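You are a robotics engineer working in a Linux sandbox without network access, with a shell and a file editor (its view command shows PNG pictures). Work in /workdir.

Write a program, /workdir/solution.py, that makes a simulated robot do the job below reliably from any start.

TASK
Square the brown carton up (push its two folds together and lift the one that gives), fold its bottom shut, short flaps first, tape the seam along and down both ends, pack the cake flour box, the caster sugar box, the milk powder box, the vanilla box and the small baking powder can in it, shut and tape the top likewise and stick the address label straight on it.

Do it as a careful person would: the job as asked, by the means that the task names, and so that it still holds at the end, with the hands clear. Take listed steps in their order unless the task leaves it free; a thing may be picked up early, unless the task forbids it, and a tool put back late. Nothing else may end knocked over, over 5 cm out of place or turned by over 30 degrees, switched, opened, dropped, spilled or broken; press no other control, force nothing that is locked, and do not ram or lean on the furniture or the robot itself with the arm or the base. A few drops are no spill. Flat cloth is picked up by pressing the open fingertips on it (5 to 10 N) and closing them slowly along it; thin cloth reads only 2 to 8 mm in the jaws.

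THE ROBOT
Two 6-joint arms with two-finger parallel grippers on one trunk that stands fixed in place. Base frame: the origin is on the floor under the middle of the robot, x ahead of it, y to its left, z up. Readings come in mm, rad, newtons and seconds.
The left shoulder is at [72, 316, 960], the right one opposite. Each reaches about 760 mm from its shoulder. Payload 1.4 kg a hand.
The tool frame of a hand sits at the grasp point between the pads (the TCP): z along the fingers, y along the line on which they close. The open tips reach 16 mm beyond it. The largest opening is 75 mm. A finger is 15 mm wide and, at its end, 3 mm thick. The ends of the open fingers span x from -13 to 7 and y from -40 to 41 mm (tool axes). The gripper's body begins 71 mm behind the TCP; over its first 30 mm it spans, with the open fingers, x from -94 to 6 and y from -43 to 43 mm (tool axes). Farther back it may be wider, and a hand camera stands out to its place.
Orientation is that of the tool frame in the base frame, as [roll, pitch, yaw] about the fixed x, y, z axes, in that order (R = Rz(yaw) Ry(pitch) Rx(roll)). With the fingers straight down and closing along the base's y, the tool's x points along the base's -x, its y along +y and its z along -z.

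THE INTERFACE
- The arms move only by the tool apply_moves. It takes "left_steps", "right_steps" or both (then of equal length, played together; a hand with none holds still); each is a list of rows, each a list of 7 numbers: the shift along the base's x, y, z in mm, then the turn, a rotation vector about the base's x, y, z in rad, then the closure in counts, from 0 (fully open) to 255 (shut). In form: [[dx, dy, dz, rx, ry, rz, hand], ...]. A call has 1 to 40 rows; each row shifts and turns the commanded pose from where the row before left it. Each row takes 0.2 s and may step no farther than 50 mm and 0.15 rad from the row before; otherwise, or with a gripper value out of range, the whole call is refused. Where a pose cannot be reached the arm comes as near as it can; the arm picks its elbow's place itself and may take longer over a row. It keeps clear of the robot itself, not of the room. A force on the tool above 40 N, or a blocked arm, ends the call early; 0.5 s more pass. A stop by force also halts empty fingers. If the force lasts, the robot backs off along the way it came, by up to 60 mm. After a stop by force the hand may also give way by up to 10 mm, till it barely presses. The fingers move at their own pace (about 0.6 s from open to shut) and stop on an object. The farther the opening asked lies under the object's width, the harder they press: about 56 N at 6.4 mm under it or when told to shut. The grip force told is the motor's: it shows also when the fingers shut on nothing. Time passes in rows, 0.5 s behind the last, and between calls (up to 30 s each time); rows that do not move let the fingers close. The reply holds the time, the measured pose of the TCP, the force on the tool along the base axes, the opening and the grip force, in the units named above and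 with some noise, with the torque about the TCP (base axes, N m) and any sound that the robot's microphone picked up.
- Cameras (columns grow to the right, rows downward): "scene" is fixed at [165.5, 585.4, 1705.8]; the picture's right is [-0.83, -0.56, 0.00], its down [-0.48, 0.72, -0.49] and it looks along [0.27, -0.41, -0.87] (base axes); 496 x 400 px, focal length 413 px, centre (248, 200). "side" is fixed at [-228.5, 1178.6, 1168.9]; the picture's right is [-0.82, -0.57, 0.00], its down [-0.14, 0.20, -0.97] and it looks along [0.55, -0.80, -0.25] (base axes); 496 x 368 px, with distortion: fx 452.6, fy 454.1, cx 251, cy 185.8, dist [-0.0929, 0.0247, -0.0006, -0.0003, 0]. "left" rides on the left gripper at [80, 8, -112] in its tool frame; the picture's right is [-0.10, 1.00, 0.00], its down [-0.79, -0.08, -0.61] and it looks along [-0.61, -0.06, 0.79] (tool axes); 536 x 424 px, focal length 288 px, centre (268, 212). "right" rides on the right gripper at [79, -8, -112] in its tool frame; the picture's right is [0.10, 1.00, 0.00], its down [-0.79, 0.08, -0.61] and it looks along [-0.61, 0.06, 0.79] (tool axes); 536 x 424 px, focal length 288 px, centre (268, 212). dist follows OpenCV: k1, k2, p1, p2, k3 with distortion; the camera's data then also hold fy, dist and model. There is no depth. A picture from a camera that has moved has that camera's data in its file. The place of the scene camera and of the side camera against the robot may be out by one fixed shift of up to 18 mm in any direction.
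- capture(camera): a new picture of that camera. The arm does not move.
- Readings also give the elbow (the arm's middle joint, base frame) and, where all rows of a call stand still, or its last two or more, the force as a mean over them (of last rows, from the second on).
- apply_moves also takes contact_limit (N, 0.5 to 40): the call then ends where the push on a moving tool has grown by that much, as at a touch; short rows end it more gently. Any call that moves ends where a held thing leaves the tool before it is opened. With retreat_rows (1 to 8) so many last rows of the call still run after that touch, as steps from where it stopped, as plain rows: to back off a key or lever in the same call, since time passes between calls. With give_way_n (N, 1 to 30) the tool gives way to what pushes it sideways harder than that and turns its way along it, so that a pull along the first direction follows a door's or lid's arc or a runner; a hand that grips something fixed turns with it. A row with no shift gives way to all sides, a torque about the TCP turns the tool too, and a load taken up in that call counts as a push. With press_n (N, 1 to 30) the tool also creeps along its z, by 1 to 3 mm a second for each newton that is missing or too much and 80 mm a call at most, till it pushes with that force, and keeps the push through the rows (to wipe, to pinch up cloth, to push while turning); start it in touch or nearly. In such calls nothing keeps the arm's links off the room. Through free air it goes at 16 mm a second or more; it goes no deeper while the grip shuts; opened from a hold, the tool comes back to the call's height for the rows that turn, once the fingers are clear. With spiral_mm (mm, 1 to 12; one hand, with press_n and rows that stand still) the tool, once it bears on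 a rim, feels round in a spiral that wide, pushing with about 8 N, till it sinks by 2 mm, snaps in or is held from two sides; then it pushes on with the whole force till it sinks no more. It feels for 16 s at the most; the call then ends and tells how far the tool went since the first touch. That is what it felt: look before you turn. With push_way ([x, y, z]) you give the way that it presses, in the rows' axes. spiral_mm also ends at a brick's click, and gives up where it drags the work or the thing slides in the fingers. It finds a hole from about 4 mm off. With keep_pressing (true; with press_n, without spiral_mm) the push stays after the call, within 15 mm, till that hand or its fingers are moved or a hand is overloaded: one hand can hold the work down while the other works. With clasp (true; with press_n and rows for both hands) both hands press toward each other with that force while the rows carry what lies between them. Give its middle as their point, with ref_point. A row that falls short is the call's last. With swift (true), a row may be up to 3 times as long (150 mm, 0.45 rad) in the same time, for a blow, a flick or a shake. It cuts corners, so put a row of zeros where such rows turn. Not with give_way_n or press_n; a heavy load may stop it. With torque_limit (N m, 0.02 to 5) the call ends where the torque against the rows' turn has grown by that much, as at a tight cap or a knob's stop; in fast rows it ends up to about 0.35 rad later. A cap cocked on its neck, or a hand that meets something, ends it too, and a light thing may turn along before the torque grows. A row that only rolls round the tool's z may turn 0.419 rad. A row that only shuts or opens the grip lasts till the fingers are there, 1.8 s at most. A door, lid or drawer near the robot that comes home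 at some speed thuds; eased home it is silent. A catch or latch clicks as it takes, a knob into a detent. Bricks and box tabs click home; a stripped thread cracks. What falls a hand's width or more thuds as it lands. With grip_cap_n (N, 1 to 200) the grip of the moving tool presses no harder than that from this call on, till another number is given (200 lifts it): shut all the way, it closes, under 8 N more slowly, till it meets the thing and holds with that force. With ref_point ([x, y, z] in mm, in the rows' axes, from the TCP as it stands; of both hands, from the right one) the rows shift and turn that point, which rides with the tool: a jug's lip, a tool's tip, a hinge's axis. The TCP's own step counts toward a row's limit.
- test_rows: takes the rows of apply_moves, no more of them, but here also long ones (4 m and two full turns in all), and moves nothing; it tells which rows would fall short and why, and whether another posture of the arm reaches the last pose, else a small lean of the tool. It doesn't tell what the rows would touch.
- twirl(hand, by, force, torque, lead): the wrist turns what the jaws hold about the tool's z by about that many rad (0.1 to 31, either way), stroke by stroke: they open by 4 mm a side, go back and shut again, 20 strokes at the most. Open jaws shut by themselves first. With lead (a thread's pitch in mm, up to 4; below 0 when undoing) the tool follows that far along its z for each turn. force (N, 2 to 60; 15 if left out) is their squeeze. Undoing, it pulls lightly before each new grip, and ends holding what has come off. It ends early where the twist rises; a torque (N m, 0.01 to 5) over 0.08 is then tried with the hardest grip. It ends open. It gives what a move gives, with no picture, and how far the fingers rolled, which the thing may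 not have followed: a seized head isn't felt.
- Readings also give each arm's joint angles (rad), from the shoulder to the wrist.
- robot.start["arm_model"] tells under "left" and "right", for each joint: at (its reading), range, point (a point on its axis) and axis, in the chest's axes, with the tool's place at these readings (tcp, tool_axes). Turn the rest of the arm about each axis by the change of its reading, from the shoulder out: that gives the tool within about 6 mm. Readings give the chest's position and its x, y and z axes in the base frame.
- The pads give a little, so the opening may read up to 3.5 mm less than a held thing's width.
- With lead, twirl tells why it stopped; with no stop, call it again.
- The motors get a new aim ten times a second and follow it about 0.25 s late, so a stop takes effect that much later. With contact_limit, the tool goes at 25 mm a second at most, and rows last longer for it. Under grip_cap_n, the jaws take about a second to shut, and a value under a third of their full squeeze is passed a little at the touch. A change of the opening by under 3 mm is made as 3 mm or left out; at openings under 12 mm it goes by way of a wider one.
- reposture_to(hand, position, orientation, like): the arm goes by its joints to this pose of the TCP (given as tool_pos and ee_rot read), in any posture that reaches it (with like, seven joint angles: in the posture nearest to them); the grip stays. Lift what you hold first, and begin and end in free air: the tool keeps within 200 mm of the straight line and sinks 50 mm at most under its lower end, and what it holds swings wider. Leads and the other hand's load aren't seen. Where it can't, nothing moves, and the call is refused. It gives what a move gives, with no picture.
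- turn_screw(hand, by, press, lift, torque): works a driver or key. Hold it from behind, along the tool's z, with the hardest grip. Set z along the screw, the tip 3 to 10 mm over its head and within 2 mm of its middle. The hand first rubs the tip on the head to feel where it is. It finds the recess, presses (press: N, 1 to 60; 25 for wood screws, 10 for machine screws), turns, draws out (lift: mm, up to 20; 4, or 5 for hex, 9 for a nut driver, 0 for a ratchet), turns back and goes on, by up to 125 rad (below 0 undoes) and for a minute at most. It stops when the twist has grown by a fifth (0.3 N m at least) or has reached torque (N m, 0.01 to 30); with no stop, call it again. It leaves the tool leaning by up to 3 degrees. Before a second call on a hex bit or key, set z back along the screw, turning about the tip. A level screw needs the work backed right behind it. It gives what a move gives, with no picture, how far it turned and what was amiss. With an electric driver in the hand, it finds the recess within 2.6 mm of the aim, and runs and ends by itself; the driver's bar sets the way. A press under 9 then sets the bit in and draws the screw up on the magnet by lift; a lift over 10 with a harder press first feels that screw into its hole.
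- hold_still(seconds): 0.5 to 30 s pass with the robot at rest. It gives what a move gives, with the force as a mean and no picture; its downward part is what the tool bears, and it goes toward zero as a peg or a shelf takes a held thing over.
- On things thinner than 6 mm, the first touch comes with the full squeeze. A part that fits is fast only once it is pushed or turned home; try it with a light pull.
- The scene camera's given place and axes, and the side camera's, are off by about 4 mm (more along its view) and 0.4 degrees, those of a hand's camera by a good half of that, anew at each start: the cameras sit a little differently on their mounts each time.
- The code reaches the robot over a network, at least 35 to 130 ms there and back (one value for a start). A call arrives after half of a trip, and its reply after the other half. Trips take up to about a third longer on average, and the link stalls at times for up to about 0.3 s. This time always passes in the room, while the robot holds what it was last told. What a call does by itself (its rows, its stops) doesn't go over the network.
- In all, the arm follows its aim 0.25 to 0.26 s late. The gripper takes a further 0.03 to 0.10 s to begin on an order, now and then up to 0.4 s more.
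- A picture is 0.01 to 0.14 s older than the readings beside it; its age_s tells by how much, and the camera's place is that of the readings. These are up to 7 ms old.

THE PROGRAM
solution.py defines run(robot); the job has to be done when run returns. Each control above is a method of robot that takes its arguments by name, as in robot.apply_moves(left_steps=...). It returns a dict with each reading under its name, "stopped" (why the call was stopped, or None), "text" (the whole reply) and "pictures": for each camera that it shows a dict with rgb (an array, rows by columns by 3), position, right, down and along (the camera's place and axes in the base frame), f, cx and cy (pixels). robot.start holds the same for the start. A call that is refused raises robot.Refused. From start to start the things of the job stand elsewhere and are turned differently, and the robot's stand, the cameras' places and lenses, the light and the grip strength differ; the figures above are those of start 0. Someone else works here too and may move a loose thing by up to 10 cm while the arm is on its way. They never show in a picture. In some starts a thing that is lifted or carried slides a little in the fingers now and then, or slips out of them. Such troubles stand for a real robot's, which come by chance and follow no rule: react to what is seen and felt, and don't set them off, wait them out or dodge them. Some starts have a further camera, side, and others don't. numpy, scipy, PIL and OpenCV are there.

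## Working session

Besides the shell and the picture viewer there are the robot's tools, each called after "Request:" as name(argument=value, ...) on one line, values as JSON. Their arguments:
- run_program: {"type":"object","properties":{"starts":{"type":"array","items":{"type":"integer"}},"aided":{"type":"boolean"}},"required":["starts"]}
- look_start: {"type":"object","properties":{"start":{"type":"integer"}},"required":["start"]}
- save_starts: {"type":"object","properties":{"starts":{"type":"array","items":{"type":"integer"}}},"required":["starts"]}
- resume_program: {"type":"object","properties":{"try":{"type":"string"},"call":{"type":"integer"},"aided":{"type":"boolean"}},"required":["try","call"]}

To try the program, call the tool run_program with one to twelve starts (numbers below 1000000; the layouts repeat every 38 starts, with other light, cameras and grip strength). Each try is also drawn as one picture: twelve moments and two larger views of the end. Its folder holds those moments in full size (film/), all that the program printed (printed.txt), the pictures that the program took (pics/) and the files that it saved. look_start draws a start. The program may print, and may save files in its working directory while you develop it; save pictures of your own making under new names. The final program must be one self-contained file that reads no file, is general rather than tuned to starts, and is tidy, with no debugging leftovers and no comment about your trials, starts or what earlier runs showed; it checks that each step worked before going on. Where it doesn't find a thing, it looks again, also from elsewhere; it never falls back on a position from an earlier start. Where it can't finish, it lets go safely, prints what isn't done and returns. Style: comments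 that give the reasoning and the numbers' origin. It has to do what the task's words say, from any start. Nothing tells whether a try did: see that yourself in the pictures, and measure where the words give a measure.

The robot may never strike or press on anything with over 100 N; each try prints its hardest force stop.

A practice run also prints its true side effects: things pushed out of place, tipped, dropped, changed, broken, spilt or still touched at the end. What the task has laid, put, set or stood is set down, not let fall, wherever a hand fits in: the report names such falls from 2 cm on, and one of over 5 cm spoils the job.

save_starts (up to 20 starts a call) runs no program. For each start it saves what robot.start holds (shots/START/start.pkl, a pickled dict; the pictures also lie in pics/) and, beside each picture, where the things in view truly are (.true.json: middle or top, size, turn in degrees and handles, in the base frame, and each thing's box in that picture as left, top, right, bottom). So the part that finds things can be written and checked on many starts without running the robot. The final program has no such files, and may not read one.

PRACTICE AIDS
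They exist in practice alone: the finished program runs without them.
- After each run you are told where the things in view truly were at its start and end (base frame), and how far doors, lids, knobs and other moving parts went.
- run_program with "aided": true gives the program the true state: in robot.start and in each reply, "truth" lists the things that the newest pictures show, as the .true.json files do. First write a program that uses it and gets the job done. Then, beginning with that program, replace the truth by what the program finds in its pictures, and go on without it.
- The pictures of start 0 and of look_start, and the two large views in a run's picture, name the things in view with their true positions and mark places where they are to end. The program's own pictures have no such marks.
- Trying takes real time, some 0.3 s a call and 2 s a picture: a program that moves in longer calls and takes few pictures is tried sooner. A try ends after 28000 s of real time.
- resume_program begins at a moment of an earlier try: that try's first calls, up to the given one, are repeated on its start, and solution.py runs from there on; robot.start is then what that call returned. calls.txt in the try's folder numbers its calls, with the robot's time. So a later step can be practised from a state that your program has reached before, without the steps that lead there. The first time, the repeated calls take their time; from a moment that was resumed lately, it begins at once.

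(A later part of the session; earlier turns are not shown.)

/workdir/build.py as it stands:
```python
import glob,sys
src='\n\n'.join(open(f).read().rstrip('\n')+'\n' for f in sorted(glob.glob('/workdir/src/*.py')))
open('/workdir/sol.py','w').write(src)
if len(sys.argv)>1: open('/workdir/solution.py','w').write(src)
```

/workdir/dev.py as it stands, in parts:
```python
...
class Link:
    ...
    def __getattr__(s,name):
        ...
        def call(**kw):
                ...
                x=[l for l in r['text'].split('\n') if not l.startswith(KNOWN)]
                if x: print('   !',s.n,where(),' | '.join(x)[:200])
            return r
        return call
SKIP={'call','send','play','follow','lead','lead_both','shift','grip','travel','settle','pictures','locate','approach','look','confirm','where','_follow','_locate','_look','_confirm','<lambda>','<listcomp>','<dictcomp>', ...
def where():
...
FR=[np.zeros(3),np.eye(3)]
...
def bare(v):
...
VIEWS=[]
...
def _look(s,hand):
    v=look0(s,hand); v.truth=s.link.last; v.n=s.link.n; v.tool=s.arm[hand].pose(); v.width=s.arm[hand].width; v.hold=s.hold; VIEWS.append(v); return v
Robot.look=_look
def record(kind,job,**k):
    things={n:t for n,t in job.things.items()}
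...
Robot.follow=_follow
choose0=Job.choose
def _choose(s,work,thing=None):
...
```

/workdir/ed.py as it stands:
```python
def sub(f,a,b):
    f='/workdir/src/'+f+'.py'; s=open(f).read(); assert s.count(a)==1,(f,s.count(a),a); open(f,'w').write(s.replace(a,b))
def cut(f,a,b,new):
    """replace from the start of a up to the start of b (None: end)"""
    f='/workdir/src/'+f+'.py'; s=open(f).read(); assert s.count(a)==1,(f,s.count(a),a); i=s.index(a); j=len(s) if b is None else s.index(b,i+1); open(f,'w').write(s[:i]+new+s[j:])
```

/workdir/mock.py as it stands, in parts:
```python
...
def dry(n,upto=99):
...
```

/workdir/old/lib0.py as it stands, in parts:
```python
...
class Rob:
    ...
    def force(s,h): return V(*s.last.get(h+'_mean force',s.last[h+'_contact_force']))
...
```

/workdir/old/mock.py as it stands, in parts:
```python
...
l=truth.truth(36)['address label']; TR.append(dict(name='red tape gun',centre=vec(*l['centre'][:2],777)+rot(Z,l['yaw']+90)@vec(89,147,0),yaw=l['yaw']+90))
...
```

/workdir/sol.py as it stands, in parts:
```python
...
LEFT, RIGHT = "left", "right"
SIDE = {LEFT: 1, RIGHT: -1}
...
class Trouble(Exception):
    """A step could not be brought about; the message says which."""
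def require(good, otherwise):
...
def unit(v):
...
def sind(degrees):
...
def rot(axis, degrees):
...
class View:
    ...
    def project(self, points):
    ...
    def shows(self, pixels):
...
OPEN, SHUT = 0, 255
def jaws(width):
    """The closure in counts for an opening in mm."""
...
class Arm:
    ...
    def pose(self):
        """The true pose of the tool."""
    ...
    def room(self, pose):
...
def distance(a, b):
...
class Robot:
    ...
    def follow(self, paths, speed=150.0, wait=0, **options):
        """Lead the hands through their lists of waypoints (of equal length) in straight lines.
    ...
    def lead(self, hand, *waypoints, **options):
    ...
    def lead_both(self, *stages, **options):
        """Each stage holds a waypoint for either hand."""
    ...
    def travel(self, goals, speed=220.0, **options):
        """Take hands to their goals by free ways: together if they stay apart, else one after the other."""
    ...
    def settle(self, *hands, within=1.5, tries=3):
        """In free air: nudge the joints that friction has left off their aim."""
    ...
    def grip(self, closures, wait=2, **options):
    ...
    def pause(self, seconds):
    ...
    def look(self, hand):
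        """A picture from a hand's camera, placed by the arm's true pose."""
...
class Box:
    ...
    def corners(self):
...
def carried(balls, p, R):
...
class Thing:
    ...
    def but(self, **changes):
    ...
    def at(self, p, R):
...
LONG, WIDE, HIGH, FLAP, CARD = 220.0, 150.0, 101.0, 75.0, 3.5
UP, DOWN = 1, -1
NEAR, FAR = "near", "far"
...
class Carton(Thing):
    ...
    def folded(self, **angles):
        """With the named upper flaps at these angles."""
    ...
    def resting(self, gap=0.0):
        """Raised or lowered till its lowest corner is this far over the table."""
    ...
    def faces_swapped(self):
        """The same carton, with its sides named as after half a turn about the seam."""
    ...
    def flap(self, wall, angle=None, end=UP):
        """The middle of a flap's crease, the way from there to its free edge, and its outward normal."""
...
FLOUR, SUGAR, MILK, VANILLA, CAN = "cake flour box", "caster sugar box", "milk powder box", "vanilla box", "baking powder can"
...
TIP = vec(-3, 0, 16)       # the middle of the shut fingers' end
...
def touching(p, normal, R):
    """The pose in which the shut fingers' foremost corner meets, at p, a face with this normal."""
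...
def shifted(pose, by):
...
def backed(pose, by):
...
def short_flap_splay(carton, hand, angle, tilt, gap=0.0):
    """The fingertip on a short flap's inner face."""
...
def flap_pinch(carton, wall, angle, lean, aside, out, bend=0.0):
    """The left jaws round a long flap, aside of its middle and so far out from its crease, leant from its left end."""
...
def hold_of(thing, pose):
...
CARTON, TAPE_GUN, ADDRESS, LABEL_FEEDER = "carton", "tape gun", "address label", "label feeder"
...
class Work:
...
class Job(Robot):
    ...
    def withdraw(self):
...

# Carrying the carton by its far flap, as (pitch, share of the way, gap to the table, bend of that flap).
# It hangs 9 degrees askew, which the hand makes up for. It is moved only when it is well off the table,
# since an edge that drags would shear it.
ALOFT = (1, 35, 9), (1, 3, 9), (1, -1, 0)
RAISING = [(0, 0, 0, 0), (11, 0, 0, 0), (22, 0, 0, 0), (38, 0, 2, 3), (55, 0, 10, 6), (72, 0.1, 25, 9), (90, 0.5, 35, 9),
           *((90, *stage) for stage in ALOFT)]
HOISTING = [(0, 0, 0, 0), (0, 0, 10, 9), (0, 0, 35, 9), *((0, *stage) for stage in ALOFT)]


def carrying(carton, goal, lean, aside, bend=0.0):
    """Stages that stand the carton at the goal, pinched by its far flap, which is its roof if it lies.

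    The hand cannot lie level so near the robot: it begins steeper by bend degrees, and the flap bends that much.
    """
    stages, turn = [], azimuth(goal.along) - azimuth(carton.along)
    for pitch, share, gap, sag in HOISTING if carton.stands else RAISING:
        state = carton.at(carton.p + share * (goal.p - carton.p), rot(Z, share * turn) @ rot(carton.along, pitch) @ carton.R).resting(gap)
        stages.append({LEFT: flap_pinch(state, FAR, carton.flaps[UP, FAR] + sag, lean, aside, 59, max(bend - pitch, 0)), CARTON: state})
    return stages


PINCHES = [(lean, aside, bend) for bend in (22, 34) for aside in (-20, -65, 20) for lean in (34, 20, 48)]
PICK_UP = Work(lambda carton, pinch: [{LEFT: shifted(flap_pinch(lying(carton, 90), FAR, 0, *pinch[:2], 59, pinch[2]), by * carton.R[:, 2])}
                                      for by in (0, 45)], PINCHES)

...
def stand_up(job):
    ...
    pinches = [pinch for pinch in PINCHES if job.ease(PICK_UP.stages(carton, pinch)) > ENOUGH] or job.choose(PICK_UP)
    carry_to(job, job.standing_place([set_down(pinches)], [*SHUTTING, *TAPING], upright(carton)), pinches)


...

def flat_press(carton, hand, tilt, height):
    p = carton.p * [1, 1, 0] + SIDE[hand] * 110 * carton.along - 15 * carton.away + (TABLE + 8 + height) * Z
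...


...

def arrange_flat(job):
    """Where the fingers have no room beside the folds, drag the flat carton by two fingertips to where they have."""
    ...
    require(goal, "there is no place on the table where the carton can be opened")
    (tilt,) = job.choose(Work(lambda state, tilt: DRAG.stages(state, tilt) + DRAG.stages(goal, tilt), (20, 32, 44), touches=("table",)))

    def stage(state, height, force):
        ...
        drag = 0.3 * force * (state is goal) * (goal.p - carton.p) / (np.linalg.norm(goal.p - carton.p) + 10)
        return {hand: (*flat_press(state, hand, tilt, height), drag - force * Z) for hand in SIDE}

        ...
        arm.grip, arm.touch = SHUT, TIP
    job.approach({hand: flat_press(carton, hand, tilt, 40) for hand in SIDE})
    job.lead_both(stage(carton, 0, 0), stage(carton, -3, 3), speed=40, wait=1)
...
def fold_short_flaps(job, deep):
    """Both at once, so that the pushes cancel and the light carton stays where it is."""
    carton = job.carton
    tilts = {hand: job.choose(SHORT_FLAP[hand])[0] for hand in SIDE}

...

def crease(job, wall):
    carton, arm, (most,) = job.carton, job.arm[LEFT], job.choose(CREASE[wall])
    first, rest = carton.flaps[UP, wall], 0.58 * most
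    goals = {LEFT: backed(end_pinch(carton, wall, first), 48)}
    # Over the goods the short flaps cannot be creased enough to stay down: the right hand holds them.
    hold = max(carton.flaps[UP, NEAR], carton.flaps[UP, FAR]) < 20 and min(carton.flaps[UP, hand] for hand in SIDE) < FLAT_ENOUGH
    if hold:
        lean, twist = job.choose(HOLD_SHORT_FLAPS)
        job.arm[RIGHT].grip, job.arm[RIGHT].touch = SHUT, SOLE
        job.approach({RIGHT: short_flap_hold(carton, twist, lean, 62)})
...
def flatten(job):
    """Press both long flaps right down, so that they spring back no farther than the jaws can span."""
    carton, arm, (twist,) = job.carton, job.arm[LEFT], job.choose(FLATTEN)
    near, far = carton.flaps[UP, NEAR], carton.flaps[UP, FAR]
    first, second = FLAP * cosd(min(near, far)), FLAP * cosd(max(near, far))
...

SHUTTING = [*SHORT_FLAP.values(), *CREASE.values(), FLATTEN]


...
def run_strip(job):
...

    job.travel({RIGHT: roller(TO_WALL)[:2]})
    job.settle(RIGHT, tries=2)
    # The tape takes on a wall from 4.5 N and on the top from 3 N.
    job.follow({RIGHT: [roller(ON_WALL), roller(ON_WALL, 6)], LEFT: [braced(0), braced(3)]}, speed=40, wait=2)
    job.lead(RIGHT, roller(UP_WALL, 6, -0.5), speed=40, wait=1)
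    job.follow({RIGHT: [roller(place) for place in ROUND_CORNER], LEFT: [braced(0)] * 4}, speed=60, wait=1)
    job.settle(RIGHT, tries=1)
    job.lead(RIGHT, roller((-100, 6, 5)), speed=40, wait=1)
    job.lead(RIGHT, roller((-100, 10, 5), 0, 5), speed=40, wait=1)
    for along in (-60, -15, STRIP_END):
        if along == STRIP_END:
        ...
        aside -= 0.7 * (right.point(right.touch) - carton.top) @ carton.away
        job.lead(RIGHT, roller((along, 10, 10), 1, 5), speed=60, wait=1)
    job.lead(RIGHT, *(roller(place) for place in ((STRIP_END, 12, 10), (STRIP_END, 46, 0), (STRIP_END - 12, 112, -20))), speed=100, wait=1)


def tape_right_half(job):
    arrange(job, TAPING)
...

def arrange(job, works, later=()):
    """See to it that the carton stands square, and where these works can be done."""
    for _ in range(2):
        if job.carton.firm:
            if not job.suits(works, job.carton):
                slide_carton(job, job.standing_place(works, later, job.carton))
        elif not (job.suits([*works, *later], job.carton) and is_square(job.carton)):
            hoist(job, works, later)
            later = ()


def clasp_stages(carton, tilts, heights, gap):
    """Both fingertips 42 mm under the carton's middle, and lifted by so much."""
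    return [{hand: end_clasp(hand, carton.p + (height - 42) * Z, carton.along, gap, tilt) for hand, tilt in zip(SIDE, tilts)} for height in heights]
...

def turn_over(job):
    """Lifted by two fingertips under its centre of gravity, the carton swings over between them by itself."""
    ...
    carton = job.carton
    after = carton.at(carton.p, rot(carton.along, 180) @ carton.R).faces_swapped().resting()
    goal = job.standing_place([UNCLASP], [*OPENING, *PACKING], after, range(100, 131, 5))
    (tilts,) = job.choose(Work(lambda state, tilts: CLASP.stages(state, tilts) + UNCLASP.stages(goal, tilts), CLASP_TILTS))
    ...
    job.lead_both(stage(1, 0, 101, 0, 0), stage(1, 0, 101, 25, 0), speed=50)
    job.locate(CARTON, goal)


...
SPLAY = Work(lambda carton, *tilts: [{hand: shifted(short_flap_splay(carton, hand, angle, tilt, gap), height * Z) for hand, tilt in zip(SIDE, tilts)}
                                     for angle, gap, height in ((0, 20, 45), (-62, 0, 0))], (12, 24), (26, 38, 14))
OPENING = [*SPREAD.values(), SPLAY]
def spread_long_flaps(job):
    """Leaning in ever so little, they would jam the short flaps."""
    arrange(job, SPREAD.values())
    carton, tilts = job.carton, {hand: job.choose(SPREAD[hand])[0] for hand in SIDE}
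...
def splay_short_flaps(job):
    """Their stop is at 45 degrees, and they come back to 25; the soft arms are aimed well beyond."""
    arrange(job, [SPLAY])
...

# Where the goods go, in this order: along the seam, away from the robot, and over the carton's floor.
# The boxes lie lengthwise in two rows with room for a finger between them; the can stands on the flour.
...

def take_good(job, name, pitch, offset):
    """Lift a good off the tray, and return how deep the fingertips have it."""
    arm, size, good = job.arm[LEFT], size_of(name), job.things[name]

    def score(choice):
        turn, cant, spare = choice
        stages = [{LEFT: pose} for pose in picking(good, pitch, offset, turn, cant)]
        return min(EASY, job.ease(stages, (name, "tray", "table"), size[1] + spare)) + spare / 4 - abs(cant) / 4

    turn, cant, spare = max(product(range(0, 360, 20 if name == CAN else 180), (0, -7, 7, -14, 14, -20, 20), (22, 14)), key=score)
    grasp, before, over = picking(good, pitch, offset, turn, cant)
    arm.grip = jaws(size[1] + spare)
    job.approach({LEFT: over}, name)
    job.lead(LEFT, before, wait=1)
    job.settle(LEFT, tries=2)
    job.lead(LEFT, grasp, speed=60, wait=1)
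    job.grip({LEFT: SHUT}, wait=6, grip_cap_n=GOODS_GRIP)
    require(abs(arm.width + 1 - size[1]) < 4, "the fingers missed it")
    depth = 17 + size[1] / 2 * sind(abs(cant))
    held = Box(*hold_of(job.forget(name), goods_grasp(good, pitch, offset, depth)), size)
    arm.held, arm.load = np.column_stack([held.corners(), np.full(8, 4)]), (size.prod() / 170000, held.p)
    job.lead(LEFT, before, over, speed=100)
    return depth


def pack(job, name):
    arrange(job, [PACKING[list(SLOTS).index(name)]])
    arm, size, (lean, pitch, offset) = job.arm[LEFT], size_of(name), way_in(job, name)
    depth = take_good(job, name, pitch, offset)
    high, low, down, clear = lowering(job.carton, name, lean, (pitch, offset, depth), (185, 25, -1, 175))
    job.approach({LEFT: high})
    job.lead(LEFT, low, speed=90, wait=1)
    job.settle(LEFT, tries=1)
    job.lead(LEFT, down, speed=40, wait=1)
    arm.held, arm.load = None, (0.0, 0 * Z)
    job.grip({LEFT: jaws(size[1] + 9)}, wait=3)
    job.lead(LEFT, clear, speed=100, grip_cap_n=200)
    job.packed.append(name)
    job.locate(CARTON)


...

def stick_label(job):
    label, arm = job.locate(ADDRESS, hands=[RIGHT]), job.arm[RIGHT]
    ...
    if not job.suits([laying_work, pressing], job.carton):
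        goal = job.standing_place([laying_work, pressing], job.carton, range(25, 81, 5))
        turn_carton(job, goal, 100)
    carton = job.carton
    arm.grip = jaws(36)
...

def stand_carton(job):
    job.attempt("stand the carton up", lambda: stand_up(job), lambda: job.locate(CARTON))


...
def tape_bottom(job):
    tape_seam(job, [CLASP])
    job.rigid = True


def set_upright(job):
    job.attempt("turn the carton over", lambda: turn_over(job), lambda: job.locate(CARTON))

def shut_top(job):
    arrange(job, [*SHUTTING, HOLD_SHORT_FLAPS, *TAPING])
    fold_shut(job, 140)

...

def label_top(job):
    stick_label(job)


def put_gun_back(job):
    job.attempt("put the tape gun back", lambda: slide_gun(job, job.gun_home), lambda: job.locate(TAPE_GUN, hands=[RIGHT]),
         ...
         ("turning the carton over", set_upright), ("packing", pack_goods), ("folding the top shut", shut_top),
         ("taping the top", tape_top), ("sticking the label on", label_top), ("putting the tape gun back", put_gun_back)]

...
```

```bash
cd /workdir && python3 - <<'E'
from ed import *
cut('k_move','def arrange(','def clasp_stages(','''def arrange(job, works, later=()):
    """See to it that the carton stands square, where these works can be done, and if it can be the later ones too."""
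    for _ in range(2):
        carton = job.carton
        if carton.firm and not job.suits(works, carton):
            goal = job.standing_place(works, later, carton)
            if distance((goal.p, goal.R), (carton.p, carton.R)) > 10:
                slide_carton(job, goal)
        elif not carton.firm and not (job.suits(works, carton) and is_square(carton)):
            hoist(job, works, later)


''')
sub('i_shut','''    """Both at once, so that the pushes cancel and the light carton stays where it is."""
''','''    """Both at once, so that the pushes cancel and the light carton stays where it is."""
    arrange(job, SHORT_FLAP.values(), shutting(job))
''')
cut('i_shut','def crease(job, wall):','    if hold:\n        lean','''def crease(job, wall):
    flaps = job.carton.flaps
    # Over the goods the short flaps cannot be creased enough to stay down: the right hand holds them.
    hold = max(flaps[UP, NEAR], flaps[UP, FAR]) < 20 and min(flaps[UP, hand] for hand in SIDE) < FLAT_ENOUGH
    arrange(job, [CREASE[wall]] + [HOLD_SHORT_FLAPS] * hold, [CREASE[FAR], FLATTEN, *TAPING])
    carton, arm, (most,) = job.carton, job.arm[LEFT], job.choose(CREASE[wall])
    first, rest = carton.flaps[UP, wall], 0.58 * most
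    goals = {LEFT: backed(end_pinch(carton, wall, first), 48)}
''')
sub('i_shut','[HOLD_SHORT_FLAPS] * hold,','[HOLD_SHORT_FLAPS] * int(hold),')
sub('i_shut','''    carton, arm, (twist,) = job.carton, job.arm[LEFT], job.choose(FLATTEN)
''','''    arrange(job, [FLATTEN], TAPING)
    carton, arm, (twist,) = job.carton, job.arm[LEFT], job.choose(FLATTEN)
''')
sub('i_shut','''SHUTTING = [*SHORT_FLAP.values(), *CREASE.values(), FLATTEN]
''','''def shutting(job):
    """All that is done to an end, for which one place is best."""
    return [*SHORT_FLAP.values(), *CREASE.values(), FLATTEN, *TAPING] + [HOLD_SHORT_FLAPS] * bool(job.packed)
''')
sub('h_erect','[*SHUTTING, *TAPING], upright','shutting(job), upright')
cut('j_tape','    job.travel({RIGHT: roller(TO_WALL)','    for along in (-60','''    job.travel({RIGHT: roller(TO_WALL)[:2]})
    job.settle(RIGHT, tries=2)
    # The tape takes on a wall from 4.5 N and on the top from 3 N; the joints' friction may swallow 3 N more.
    job.follow({RIGHT: [roller(ON_WALL), roller(ON_WALL, 7.5)], LEFT: [braced(0), braced(4)]}, speed=40, wait=2)
    job.lead(RIGHT, roller(UP_WALL, 7.5, -0.5), speed=40, wait=1)
    job.follow({RIGHT: [roller(place) for place in ROUND_CORNER], LEFT: [braced(0)] * 4}, speed=60, wait=1)
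    job.lead(RIGHT, roller((-100, 6, 5)), speed=40, wait=1)
    down = 8.0
    job.lead(RIGHT, roller((-100, 10, 5), 0, down), speed=40, wait=2)
''')
sub('j_tape','''        job.lead(RIGHT, roller((along, 10, 10), 1, 5), speed=60, wait=1)
''','''        down = np.clip(down + 0.7 * (7 - GUN_WEIGHT - right.force[2]), 6, 13)
        job.lead(RIGHT, roller((along, 10, 10), 1, down), speed=60, wait=2)
''')
cut('j_tape','def tape_right_half(',None,'''def tape_on(views, points, across, normal):
    """For each point of a line on the card, whether there is tape: it is far less blue than the card 44 mm to either side."""
    shown = np.zeros(len(points), bool)
    for view in views:
        pixels = view.project(points[:, None] + np.outer((-14, -8, 8, 14, -48, -40, 40, 48), across))
        red, _, blue = np.moveaxis(cv2.remap(cv2.blur(view.rgb, (3, 3)), np.float32(pixels), None, cv2.INTER_LINEAR) + 10.0, -1, 0)
        blueness = np.log(blue / red)
        facing = unit(view.p - points[0]) @ normal > 0.2
        shown |= facing & view.shows(pixels).all(1) & (np.median(blueness[:, 4:], 1) - np.median(blueness[:, :4], 1) > 0.15)
    return shown


def check_strip(job):
    """The strip is to run from 40 mm down the right end to beyond the middle of the top."""
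    carton, views = job.carton, []
    corner = carton.top - (LONG / 2 + CARD) * carton.along
    for swing in (45, 10):
        views += job.pictures(corner + 25 * carton.along, [RIGHT], swing, 340)
        on_top = tape_on(views, corner + np.outer(range(10, 131, 10), carton.along), carton.away, Z)
        on_wall = tape_on(views, corner - np.outer(range(12, 41, 7), Z), carton.away, -carton.along)
        if on_top.all() and on_wall.all():
            break
    if on_top.mean() > 0.5:
        job.note(CARTON, carton.but(taped=(*carton.taped, UP)))
    require(on_top.all() and on_wall.all(), "the tape has not taken everywhere")


def tape_right_half(job, later):
    arrange(job, TAPING, later)
    job.attempt("take the tape gun", lambda: take_gun(job), lambda: job.locate(TAPE_GUN, hands=[RIGHT]))
    try:
        hold_shut(job)
        run_strip(job)
    except Trouble:
        job.withdraw()
        raise
    finally:
        put_gun_down(job)
    check_strip(job)
    job.locate(CARTON)


def tape_seam(job, later):
    job.attempt("tape the seam", lambda: tape_right_half(job, []))
    turn_round(job, job.standing_place(TAPING, later, job.carton))
    job.attempt("tape the seam's other half", lambda: tape_right_half(job, later))
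''')
sub('z_run','''    job.rigid = True
''','')
sub('z_run','''    arrange(job, [*SHUTTING, HOLD_SHORT_FLAPS, *TAPING])
''','''    job.attempt("move the carton", lambda: arrange(job, shutting(job)))
''')
sub('z_run','''lambda: turn_over(job), lambda: job.locate(CARTON))''','''lambda: turn_over(job), lambda: find_either_way_up(job), lambda: UP not in job.carton.taped)''')
sub('z_run','''lambda: stand_up(job), lambda: job.locate(CARTON))''','''lambda: stand_up(job), lambda: job.locate(CARTON, job.carton, lay), lambda: job.carton.stands)''')
sub('z_run','''def stand_carton(job):
''','''def stand_carton(job):
    lay = job.carton
''')
sub('k_move','''    after = carton.at(carton.p, rot(carton.along, 180) @ carton.R).faces_swapped().resting()
    goal = job.standing_place([UNCLASP], [*OPENING, *PACKING], after,''','''    goal = job.standing_place([UNCLASP], [*OPENING, *PACKING], overturned(carton),''')
sub('k_move','''def turn_over(job):''','''def overturned(carton):
    return carton.at(carton.p, rot(carton.along, 180) @ carton.R).faces_swapped().resting()


def find_either_way_up(job):
    return job.locate(CARTON, job.carton, overturned(job.carton))


def turn_over(job):''')
sub('k_move','''    job.locate(CARTON, goal)
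''','''    require(UP not in find_either_way_up(job).taped, "the carton did not swing over")
''')
# packing
sub('l_pack','arrange(job, SPREAD.values())','arrange(job, SPREAD.values(), [SPLAY, *PACKING])')
cut('l_pack','    """Their stop is at 45','# Where the goods go','''    """To their stop at 45 degrees, from where they come back to 25. That takes some 6 N."""
    arrange(job, [SPLAY], PACKING)
    carton, tilts = job.carton, dict(zip(SIDE, job.choose(SPLAY)))

    def stage(angle, gap=0.0, height=0.0, force=0.0):
        return {hand: (*shifted(short_flap_splay(carton, hand, angle, tilts[hand], gap), height * Z), force * carton.flap(hand, angle)[2])
                for hand in SIDE}

    job.approach({hand: pose[:2] for hand, pose in stage(None, 20, 45).items()})
    first = min(carton.flaps[UP, hand] for hand in SIDE)
    job.lead_both(stage(None, 16), stage(None), *(stage(first + share * (-52 - first), force=7 * share) for share in np.linspace(0.2, 1, 5)),
                  speed=70, wait=2)
    job.pause(CREEP / 2)
    job.lead_both(stage(-40, force=2), stage(-25), stage(-25, 25, 30), speed=90)
    job.locate(CARTON, carton.folded(left=-24, right=-24))
    require(max(job.carton.flaps[UP, hand] for hand in SIDE) < -14, "a short flap is still in the way")


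''')
sub('l_pack','(-62, 0, 0))]','(-52, 0, 0))]')
cut('l_pack','def take_good(',None,'''def take_good(job, name, pitch, offset):
    """Lift a good off the tray. Returns how deep the fingertips have it, and the poses by which it came up."""
    arm, size, good = job.arm[LEFT], size_of(name), job.things[name]

    def score(choice):
        turn, cant, spare = choice
        stages = [{LEFT: pose} for pose in picking(good, pitch, offset, turn, cant)]
        return min(EASY, job.ease(stages, (name, "tray", "table"), size[1] + spare)) + spare / 4 - abs(cant) / 4

    turn, cant, spare = max(product(range(0, 360, 20 if name == CAN else 180), (0, -7, 7, -14, 14, -20, 20), (22, 14)), key=score)
    grasp, before, over = picking(good, pitch, offset, turn, cant)
    arm.grip = jaws(size[1] + spare)
    job.approach({LEFT: over}, name)
    job.lead(LEFT, before, wait=1)
    job.settle(LEFT, tries=2)
    job.lead(LEFT, grasp, speed=60, wait=1)
    job.grip({LEFT: SHUT}, wait=6, grip_cap_n=GOODS_GRIP)
    if not has_good(job, name):
        let_go_of(job, name, before, over)
        raise Trouble("the fingers missed it")
    depth = 17 + size[1] / 2 * sind(abs(cant))
    held = Box(*hold_of(good, goods_grasp(good, pitch, offset, depth)), size)
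    del job.room.things[name]
    arm.held, arm.load = np.column_stack([held.corners(), np.full(8, 4)]), (size.prod() / 170000, held.p)
    job.lead(LEFT, before, over, speed=100)
    return depth, (grasp, before, over)


def has_good(job, name):
    return abs(job.arm[LEFT].width + 1 - size_of(name)[1]) < 4


def let_go_of(job, name, *way_out):
    arm = job.arm[LEFT]
    arm.held, arm.load = None, (0.0, 0 * Z)
    job.grip({LEFT: jaws(max(size_of(name)[1] + 9, arm.width + 6))}, wait=3)
    job.lead(LEFT, *way_out, speed=100, grip_cap_n=200)


def pack(job, name):
    waiting = [work for other, work in zip(SLOTS, PACKING) if other not in job.packed]
    arrange(job, waiting[:1], waiting)
    lean, pitch, offset = way_in(job, name)
    depth, (grasp, before, over) = take_good(job, name, pitch, offset)
    high, low, down, clear = lowering(job.carton, name, lean, (pitch, offset, depth), (185, 25, -1, 175))
    try:
        job.approach({LEFT: high})
        require(has_good(job, name), "it slipped out of the fingers")
    except Trouble:
        if has_good(job, name):
            job.travel({LEFT: over})
            job.lead(LEFT, before, grasp, speed=60, wait=2)
        let_go_of(job, name, shifted(job.arm[LEFT].aim, 30 * Z))
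        raise
    job.lead(LEFT, low, speed=90, wait=1)
    job.settle(LEFT, tries=1)
    job.lead(LEFT, down, speed=40, wait=1)
    let_go_of(job, name, clear)
    job.packed.append(name)
    del job.things[name]
    job.look(LEFT)
    job.locate(CARTON)


def pack_goods(job):
    def look_for(name):
        job.locate(CARTON)
        if name not in job.packed:
            job.locate(name, hands=[LEFT])

    job.attempt("spread the long flaps", lambda: spread_long_flaps(job))
    job.attempt("splay the short flaps", lambda: splay_short_flaps(job))
    for name in SLOTS:
        job.attempt(f"pack the {name}", lambda: pack(job, name), lambda: look_for(name), lambda: name in job.packed)
''')
sub('m_label','''        goal = job.standing_place([laying_work, pressing], job.carton, range(25, 81, 5))
        turn_carton(job, goal, 100)
''','''        turn_round(job, job.standing_place([laying_work, pressing], [], job.carton, range(25, 81, 5)))
''')
E
python3 build.py; cat mock.py mall.sh; python3 -m pyflakes sol.py 2>/dev/null | head
```

```text
# dry run on a layout: the arms go exactly where they are aimed and things are where they are expected
import sys,time,traceback,pickle
from lay import *
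import sol
class Link:
    def __init__(s,n): s.start=pickle.load(open(f'/workdir/shots/{n}/start.pkl','rb')); s.t=0; s.n=0
    def hold_still(s,seconds): s.t+=seconds
VERB=len(sys.argv)>2 and sys.argv[2]=='v'
class Mock(Job):
    def send(s,rows,**k):
        for h in rows:
            a=s.arm[h]; a.q=a.reading_for(a.aim); a.read_pose=pose_at(h,a.q); a.width=75*(1-a.grip/255)
            if a.held is not None and h==LEFT: a.width=s.w
        s.link.t+=.2*len(rows[h])+.6; s.link.n+=1
    def settle(s,*a,**k): pass
    def look(s,h): s.pics+=1
    def confirm(s,n,*h): s.pics+=len(h)
    def locate(s,name,*g,hands=SIDE):
        g=g[0] if g else s.things[name]; s.note(name,g); s.pictures(g.p+20*Z,[h for h in hands if s.arm[h].held is None]); return g
    def choose(s,work,thing=None):
        e,c=s.best_choice(work,thing or s.carton); s.eases.append((round(e),sys._getframe(1).f_code.co_name.replace('<dictcomp>',sys._getframe(2).f_code.co_name),c)); return c
    def follow(s,paths,*a,**k):
        for i in range(len(next(iter(paths.values())))):
            B={h:(arm.balls(joints_for(h,*paths[h][i][:2])[0]) if h in paths else arm.balls()) for h,arm in s.arm.items()}
            f=sys._getframe(1)
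            while f.f_code.co_name in('lead','lead_both','shift','travel','approach','pictures','locate'): f=f.f_back
            w={'l|r':apartness(B[LEFT],B[RIGHT])-20}
            for h in paths:
                for n,b in s.room.things.items():
                    if n not in(CARTON,'table') and n not in GOODS and not(n in(TAPE_GUN,'board') and 'gun' in f.f_code.co_name) and not(n in(ADDRESS,LABEL_FEEDER) and 'label' in f.f_code.co_name) and not(n=='tray' and f.f_code.co_name=='pack'): w[h[0]+'|'+n]=gaps(B[h],b).min()
            for n,v in w.items():
                if v<2: key=f.f_code.co_name+':'+n; s.near[key]=min(s.near.get(key,9),round(v))
        return Job.follow(s,paths,*a,**k)
    def attempt(s,what,step,*a,**k): step()
sol.require=lambda g,t:None if g or 'cannot get' not in t else (_ for _ in ()).throw(Trouble(t))
def dry(n,upto=99):
    j=Mock(Link(n)); j.pics=0; j.w=40; j.eases=[]; j.near={}; th=layout(n); j.table_edge=th.pop('edge').p[0]; t0=time.time()
    for k,t in th.items(): j.note({'gun':TAPE_GUN,'label':ADDRESS,'feeder':LABEL_FEEDER}.get(k,k),t)
    j.gun_home=j.things[TAPE_GUN]
    for h in SIDE: j.arm[h].aim=survey_pose(h,*SURVEY[-1])
    out=['from %.0f,%.0f,%.0f'%(*j.carton.p[:2],azimuth(j.carton.along))]
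    for name,step in STEPS[1:upto]:
        t=time.time()
        try: step(j)
        except Trouble as e: out.append('FAIL %s: %s @%s'%(step.__name__,e,[f.name for f in traceback.extract_tb(sys.exc_info()[2]) if f.name not in('<lambda>','attempt','dry')][1:])); break
        c=j.carton; s='%.0f,%.0f,%.0f'%(*c.p[:2],azimuth(c.along))
        if VERB: print(step.__name__,s,'%.0fs'%(time.time()-t),j.link.n,j.link.t)
        if step.__name__ in('erect_carton','stand_carton','set_upright','shut_top','label_top'): out.append(s)
    print(n,'e%.0f'%j.table_edge,*out,'| low',*['%s%s=%d'%(f,'' if not VERB else c,e) for e,f,c in j.eases if e<6 or VERB],'| near',*['%s=%d'%k for k in j.near.items()],'| %.0fs'%(time.time()-t0),*([j.link.n,j.link.t,j.pics] if VERB else []),flush=True)
    return j
if __name__=='__main__':
    for n in eval(sys.argv[1]): dry(n,int(os.environ.get('UPTO',99)))
cd /workdir; export OPENBLAS_NUM_THREADS=1; python3 build.py; rm -f v/m0.txt v/m1.txt
python3 mock.py "list(${1:-range(38)})[::2]" > v/m0.txt 2>&1 &
python3 mock.py "list(${1:-range(38)})[1::2]" > v/m1.txt 2>&1; wait; cat v/m0.txt v/m1.txt | sort -n
```

```bash
cd /workdir && python3 - <<'E'
from ed import *
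cut('l_pack','def take_good(','def pack_goods(','''def best_picking(job, name, pitch, offset):
    """The turn of the hand, its cant, and the spare opening of the jaws that leave the most room."""
    def score(choice):
        turn, cant, spare = choice
        stages = [{LEFT: pose} for pose in picking(job.things[name], pitch, offset, turn, cant)]
        return min(EASY, job.ease(stages, (name, "tray", "table"), size_of(name)[1] + spare)) + spare / 4 - abs(cant) / 4

    return max(product(range(0, 360, 20 if name == CAN else 180), (0, -7, 7, -14, 14, -20, 20), (22, 14)), key=score)


def has_good(job, name):
    return abs(job.arm[LEFT].width + 1 - size_of(name)[1]) < 4


def let_go_of(job, name):
    arm, wider = job.arm[LEFT], jaws(max(size_of(name)[1] + 9, job.arm[LEFT].width + 6))
    arm.held, arm.load = None, (0.0, 0 * Z)
    job.grip({LEFT: wider}, wait=3)
    job.grip({LEFT: wider}, wait=1, grip_cap_n=200)


def pack(job, name):
    waiting = [work for other, work in zip(SLOTS, PACKING) if other not in job.packed]
    arrange(job, waiting[:1], waiting)
    arm, size, good = job.arm[LEFT], size_of(name), job.things[name]
    lean, pitch, offset = way_in(job, name)
    turn, cant, spare = best_picking(job, name, pitch, offset)
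    grasp, before, over = picking(good, pitch, offset, turn, cant)
    depth = 17 + size[1] / 2 * sind(abs(cant))
    high, low, down, clear = lowering(job.carton, name, lean, (pitch, offset, depth), (185, 25, -1, 175))
    arm.grip, arm.touch = jaws(size[1] + spare), 0 * Z
    job.approach({LEFT: over}, name)
    job.lead(LEFT, before, wait=1)
    job.settle(LEFT, tries=2)
    job.lead(LEFT, grasp, speed=60, wait=1)
    try:
        job.grip({LEFT: SHUT}, wait=6, grip_cap_n=GOODS_GRIP)
        require(has_good(job, name), "the fingers missed it")
        held = Box(*hold_of(good, goods_grasp(good, pitch, offset, depth)), size)
        # The goods weigh about as much as water does, less two fifths.
        arm.held, arm.load = np.column_stack([held.corners(), np.full(8, 4)]), (size.prod() / 170000, held.p)
        del job.room.things[name]
        job.lead(LEFT, before, over, speed=100)
        job.approach({LEFT: high})
        require(has_good(job, name), "it slipped out of the fingers")
        job.lead(LEFT, low, speed=90, wait=1)
        job.settle(LEFT, tries=1)
        job.lead(LEFT, down, speed=40, wait=1)
    except Trouble:
        if has_good(job, name):
            job.withdraw()
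            job.travel({LEFT: over})
            job.lead(LEFT, before, grasp, speed=60, wait=2)
        let_go_of(job, name)
        job.note(name, good)
        raise
    let_go_of(job, name)
    job.packed.append(name)
    del job.things[name]
    job.lead(LEFT, clear, speed=100)
    job.look(LEFT)
    job.locate(CARTON)


''')
cut('m_label','def stick_label(',None,'''PINCHING = Work(lambda label, skew, pitch: [{RIGHT: shifted(label_pinch(label, skew, pitch), by)} for by in
                                            (0 * Z, -42 * label.R @ rot(Z, skew) @ X, 100 * Z - 30 * label.R[:, 0])],
                (15, 8, 0), (35, 45, 55), touches=(ADDRESS, LABEL_FEEDER), width=36)
PRESSING = Work(lambda carton, tilt: [{RIGHT: label_press(carton, tilt, along, height)} for along, height in ((-45, 0), (45, 0), (0, 40))],
                (20, 32, 44))


def lay_label(job):
    label, arm = job.locate(ADDRESS, hands=[RIGHT]), job.arm[RIGHT]
    skew, pitch = job.choose(PINCHING, label)
    pinch, way = label_pinch(label, skew, pitch), label.R @ rot(Z, skew) @ X
    hold = pinch[1].T @ label.R
    works = [Work(lambda carton: [{RIGHT: laying(carton, hold, *place)} for place in LAYING_ARC[::4] + DRAWING_BACK[1:]]), PRESSING]
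    if not job.suits(works, job.carton):
        turn_round(job, job.standing_place(works, [], job.carton, range(25, 81, 5)))
    arm.grip, arm.touch = jaws(36), TIP
    job.approach({RIGHT: shifted(pinch, -42 * way)}, ADDRESS)
    job.lead(RIGHT, pinch, speed=40, wait=1)
    job.grip({RIGHT: SHUT}, wait=5)
    require(arm.width < 2, "the fingers caught the feeder")
    del job.room.things[ADDRESS]
    arm.held = carried(np.array(list(product((-50, 0, 50), (-30, 30), (-8,), (16.0,)))), *hold_of(label, pinch))
    job.lead(RIGHT, *(shifted(pinch, height * Z - back * way) for height, back in ((12, 10), (52, 30), (100, 30))), speed=35)
    job.look(RIGHT)
    carton = job.carton
    job.travel({RIGHT: laying(carton, hold, *LAYING_ARC[0])})
    job.settle(RIGHT, tries=2)
    job.look(RIGHT)
    job.lead(RIGHT, *(laying(carton, hold, *place) for place in LAYING_ARC[1:]), speed=30, wait=1)
    job.grip({RIGHT: jaws(10)}, wait=4)
    arm.held = None
    job.lead(RIGHT, *(laying(carton, hold, *place) for place in DRAWING_BACK), speed=30)
    job.locate(ADDRESS, label_place(carton))


def press_label(job):
    carton, arm, (tilt,) = job.carton, job.arm[RIGHT], job.choose(PRESSING)
    arm.grip, arm.touch = SHUT, TIP
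    job.approach({RIGHT: label_press(carton, tilt, 0, 40)})
    for along in (38, 0, -38):
        job.lead(RIGHT, *((*label_press(carton, tilt, along, height), -force * Z) for height, force in ((15, 0), (-2, 0), (-2, 7))), speed=40, wait=3)
        job.lead(RIGHT, (*label_press(carton, tilt, along, 0), 0 * Z), label_press(carton, tilt, along, 15), speed=60)
    job.lead(RIGHT, label_press(carton, tilt, -38, 40))
    job.locate(ADDRESS)


def stick_label(job):
    on_feeder = job.things[ADDRESS]
    job.attempt("lay the label on", lambda: lay_label(job), lambda: job.locate(ADDRESS, on_feeder, hands=[RIGHT]))
    job.attempt("press the label down", lambda: press_label(job))
''')
sub('z_run','''def label_top(job):
    stick_label(job)


''','')
sub('z_run','label_top)','stick_label)')
s=open('mock.py').read()
s=s.replace("a=s.arm[h]; a.q=","a=s.arm[h]; a.grip=rows[h][-1][2]; a.command=rows[h][-1][:2]; a.q=").replace("'label_top'","'stick_label'")
s=s.replace("def dry(","sol.tape_on=lambda v,p,*a:np.ones(len(p),bool)\ndef dry(").replace("lambda g,t:None if g or 'cannot get' not in t else","lambda g,t:None if g or not any(w in str(t) for w in('cannot get','no place','no room')) else")
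s=s.replace("def choose(s","def best_place(s,*a):\n        s.np=getattr(s,'np',0)+1; return Job.best_place(s,*a)\n    def choose(s")
open('mock.py','w').write(s)
s=open('dev.py').read()
s=s.replace("choose0=Job.choose","""send0=Robot.send; LAG=[]
def _send(s,commands,**k):
    try: send0(s,commands,**k)
    finally:
        for h in commands:
            a=s.arm[h]; LAG.append(dict(n=s.link.n,where=where(),hand=h,rows=np.float32([joints_for(h,*c[:2])[0] for c in commands[h]]),q=a.q,way=a.way.copy(),bias=a.bias.copy(),load=a.load,push=a.push,touch=a.touch,force=a.force,twist=a.twist,aim=a.reading_for(a.aim),stopped=s.reading.get('stopped')))
Robot.send=_send
tape0=sol.tape_on
def _tape(views,points,across,normal):
    r=tape0(views,points,across,normal); print('   tape',''.join('#' if x else '.' for x in r),end='\\n' if normal[2]<.5 else '')
    pickle.dump(dict(views=[bare(v) for v in views],args=(points,across,normal)),open('tape_%04d_%d.pkl'%(views[-1].n,normal[2]>.5),'wb')); return r
sol.tape_on=_tape
choose0=Job.choose""")
s=s.replace("        finally:\n            if k==0:","        finally:\n            pickle.dump(LAG,open('lag.pkl','wb'))\n            if k==0:")
s=s.replace("v.hold=s.hold; VIEWS.append(v); return v","v.hold=s.hold; VIEWS.append(v)\n    if sys._getframe(1).f_code.co_name in('confirm_hold','pack','lay_label'): pickle.dump(dict(views=[bare(v)],things=dict(s.things),frame=list(FR),where=where(),packed=list(s.packed)),open('shot_%04d.pkl'%s.link.n,'wb'))\n    return v")
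s=s.replace("'choose','go'}","'choose','go','_send'}")
s=s.replace("if x: print('   !',s.n,where(),' | '.join(x)[:200])","if x: print('   !',s.n,where(),' | '.join(x)[:200],file=MOVES if all(l.startswith('heard: rip') or l=='heard: snap' for l in x) else sys.stdout)")
open('dev.py','w').write(s)
E
time bash mall.sh "(0,2,18,23,35,10)"
```

```text
0 e352 from 491,21,80 506,108,80 478,0,110 442,100,105 442,100,105 490,60,50 | low press_label=0 | near | 39s
2 e179 from 413,-98,99 420,-10,85 418,-20,110 370,-20,115 430,-20,110 418,-20,75 | low arrange_flat=-8 press_label=0 | near arrange_flat:r|tape gun=-8 relax:r|tape gun=-8 | 43s
10 e334 from 501,-73,90 522,25,76 FAIL stand_carton: the left arm cannot reach [ 564.   39. 1014.] @['stand_up', 'carry_to', 'lead', 'follow', 'follow'] | low carry_to=-10 | near | 6s
18 e176 from 330,-26,84 399,63,84 418,40,115 406,40,115 430,0,110 418,0,75 | low arrange_flat=-5 press_label=0 | near arrange_flat:r|robot=-5 pack:l|robot=-9 | 49s
23 e287 from 450,113,90 450,202,90 406,100,120 430,100,115 430,100,115 430,100,60 | low open_folds=5 press_label=0 | near | 34s
35 e213 from 438,-63,91 437,26,91 406,0,110 394,20,110 394,20,110 394,20,80 | low press_label=0 | near | 38s
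real	2m6.967s
user	3m19.145s
sys	0m0.076s
```

```bash
cd /workdir && python3 - <<'E'
from ed import *
sub('m_label',"                (20, 32, 44))","                (20, 32, 44), touches=(ADDRESS,))")
cut('h_erect','# Carrying the carton by its far flap','PINCHES = [','''# Carrying the carton by its far flap, as (pitch, share of the way, gap to the table, bend of that flap).
# It hangs 9 degrees askew, which the hand makes up for.
ALOFT = (1, 35, 9), (1, 3, 9), (1, -1, 0)
RAISING = [(0, 0, 0, 0), (11, 0, 0, 0), (22, 0, 0, 0), (38, 0, 2, 3), (55, 0.25, 8, 6), (72, 0.6, 18, 9), (90, 0.85, 30, 9),
           *((90, *stage) for stage in ALOFT)]
HOISTING = [(0, 0, 0, 0), (0, 0, 10, 9), (0, 0, 35, 9), *((0, *stage) for stage in ALOFT)]


def carrying(carton, goal, lean, aside, bend=0.0):
    """Stages that stand the carton at the goal, pinched by its far flap, which is its roof if it lies.

    The hand cannot lie level so near the robot: it begins steeper by bend degrees, and the flap bends that much.
    An edge that dragged along the seam would shear the carton, so that part of the way, and the turn, come last.
    """
    stages, turn, way = [], azimuth(goal.along) - azimuth(carton.along), goal.p - carton.p
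    across = way @ carton.away * carton.away
    for pitch, share, gap, sag in HOISTING if carton.stands else RAISING:
        R = rot(Z, share ** 4 * turn) @ rot(carton.along, pitch) @ carton.R
        state = carton.at(carton.p + share * across + share ** 4 * (way - across), R).resting(gap)
        stages.append({LEFT: flap_pinch(state, FAR, carton.flaps[UP, FAR] + sag, lean, aside, 59, max(bend - pitch, 0)), CARTON: state})
    return stages


''')
cut('h_erect','def flat_press(','def arrange_flat(','''def flat_press(carton, hand, tilt, out, offset, height):
    """A fingertip on the flat carton, so far out along the seam and offset away from the robot."""
    p = carton.p * [1, 1, 0] + SIDE[hand] * out * carton.along + offset * carton.away + (TABLE + 8 + height) * Z
    return touching(p, Z, leaning(hand, carton.along, out / 4.4, tilt))


def dragging(goal):
    return Work(lambda carton, offset, out, tilt: [{hand: flat_press(state, hand, tilt, out, offset, height) for hand in SIDE}
                                                   for state in (carton, goal) for height in (0, 40)],
                (-15, 25), (110, 88), (20, 32, 44), touches=("table",))


''')
sub('h_erect','''    (tilt,) = job.choose(Work(lambda state, tilt: DRAG.stages(state, tilt) + DRAG.stages(goal, tilt), (20, 32, 44), touches=("table",)))
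''','''    offset, out, tilt = job.choose(dragging(goal))
''')
sub('h_erect','(*flat_press(state, hand, tilt, height), drag','(*flat_press(state, hand, tilt, out, offset, height), drag')
sub('h_erect','flat_press(carton, hand, tilt, 40)','flat_press(carton, hand, tilt, out, offset, 40)')
E
time UPTO=4 bash mall.sh | cut -c1-220
```

```text
0 e352 from 491,21,80 506,108,80 478,0,110 | low | near | 6s
1 e184 from 385,63,102 418,187,88 370,120,120 | low | near | 4s
2 e179 from 413,-98,99 420,-10,85 418,-20,110 | low arrange_flat=0 | near arrange_flat:r|tape gun=2 relax:r|tape gun=2 | 4s
3 e286 from 451,-23,93 431,114,93 430,40,115 | low | near | 4s
4 e291 from 478,-29,60 522,48,60 454,20,115 | low carry_to=1 | near | 4s
5 e288 from 450,55,83 461,142,83 418,60,120 | low open_folds=5 | near | 3s
6 e240 from 401,-36,92 417,52,99 430,0,110 | low open_folds=4 | near go:r|tape gun=-1 go:r|board=-1 open_folds:r|tape gun=0 | 6s
7 e232 from 441,61,87 419,165,115 430,60,120 | low | near | 7s
8 e281 from 500,12,80 536,93,66 454,20,115 | low carry_to=2 | near | 6s
9 e280 from 460,58,65 466,135,86 430,40,115 | low | near | 6s
10 e334 from 501,-73,90 522,25,76 478,0,110 | low | near | 5s
11 e232 from 435,64,107 429,145,114 430,40,115 | low | near | 7s
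12 e240 from 455,-48,92 462,-8,85 466,-20,110 | low | near | 8s
13 e287 from 502,18,95 488,102,109 454,20,115 | low | near | 8s
14 e245 from 435,58,62 431,110,83 418,60,120 | low | near | 7s
15 e233 from 397,73,88 400,162,88 394,80,120 | low open_folds=4 | near | 3s
16 e230 from 414,38,77 434,124,77 394,80,120 | low | near | 4s
17 e281 from 501,49,89 406,171,103 430,60,120 | low | near | 5s
18 e176 from 330,-26,84 399,63,84 418,40,115 | low | near | 8s
19 e290 from 438,3,79 455,90,79 430,40,115 | low | near | 4s
20 e176 from 402,99,80 390,171,108 418,60,120 | low open_folds=4 | near | 6s
21 e341 from 507,-16,90 507,73,90 478,0,110 | low | near | 5s
22 e220 from 375,-4,98 370,48,84 370,-20,105 | low open_folds=-2 | near open_folds:r|robot=-2 go:r|robot=-2 go:r|tape gun=-9 go:r|board=-3 open_folds:r|tape gun=-9 open_folds:r|board=0 | 5s
23 e287 from 450,113,90 450,202,90 406,100,120 | low open_folds=5 | near | 2s
24 e228 from 406,1,78 425,39,78 418,20,115 | low | near | 7s
25 e230 from 431,24,65 469,104,65 430,40,115 | low open_folds=4 | near | 6s
26 e328 from 480,20,72 434,119,100 454,20,115 | low | near | 5s
27 e242 from 428,141,63 381,206,91 382,120,120 | low | near | 5s
28 e245 from 425,22,90 425,111,90 430,40,115 | low open_folds=4 | near go:r|board=1 | 5s
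29 e236 from 394,58,87 454,145,80 442,40,115 | low open_folds=2 | near go:r|board=-1 go:l|tray=1 | 7s
30 e280 from 443,-105,70 474,-22,70 478,-20,110 | low carry_to=-2 | near | 6s
31 e174 from 403,-55,109 422,58,88 406,20,115 | low | near | 6s
32 e278 from 494,5,104 518,91,104 454,20,115 | low | near | 6s
33 e237 from 393,139,76 419,167,83 370,120,120 | low | near | 4s
34 e334 from 533,100,79 535,163,79 454,40,115 | low | near | 7s
35 e213 from 438,-63,91 437,26,91 406,0,110 | low | near | 5s
36 e293 from 426,20,92 423,109,92 430,40,115 | low | near | 3s
37 e339 from 534,61,93 498,142,114 466,20,110 | low | near | 7s
real	1m50.334s
user	3m17.859s
sys	0m0.119s
```

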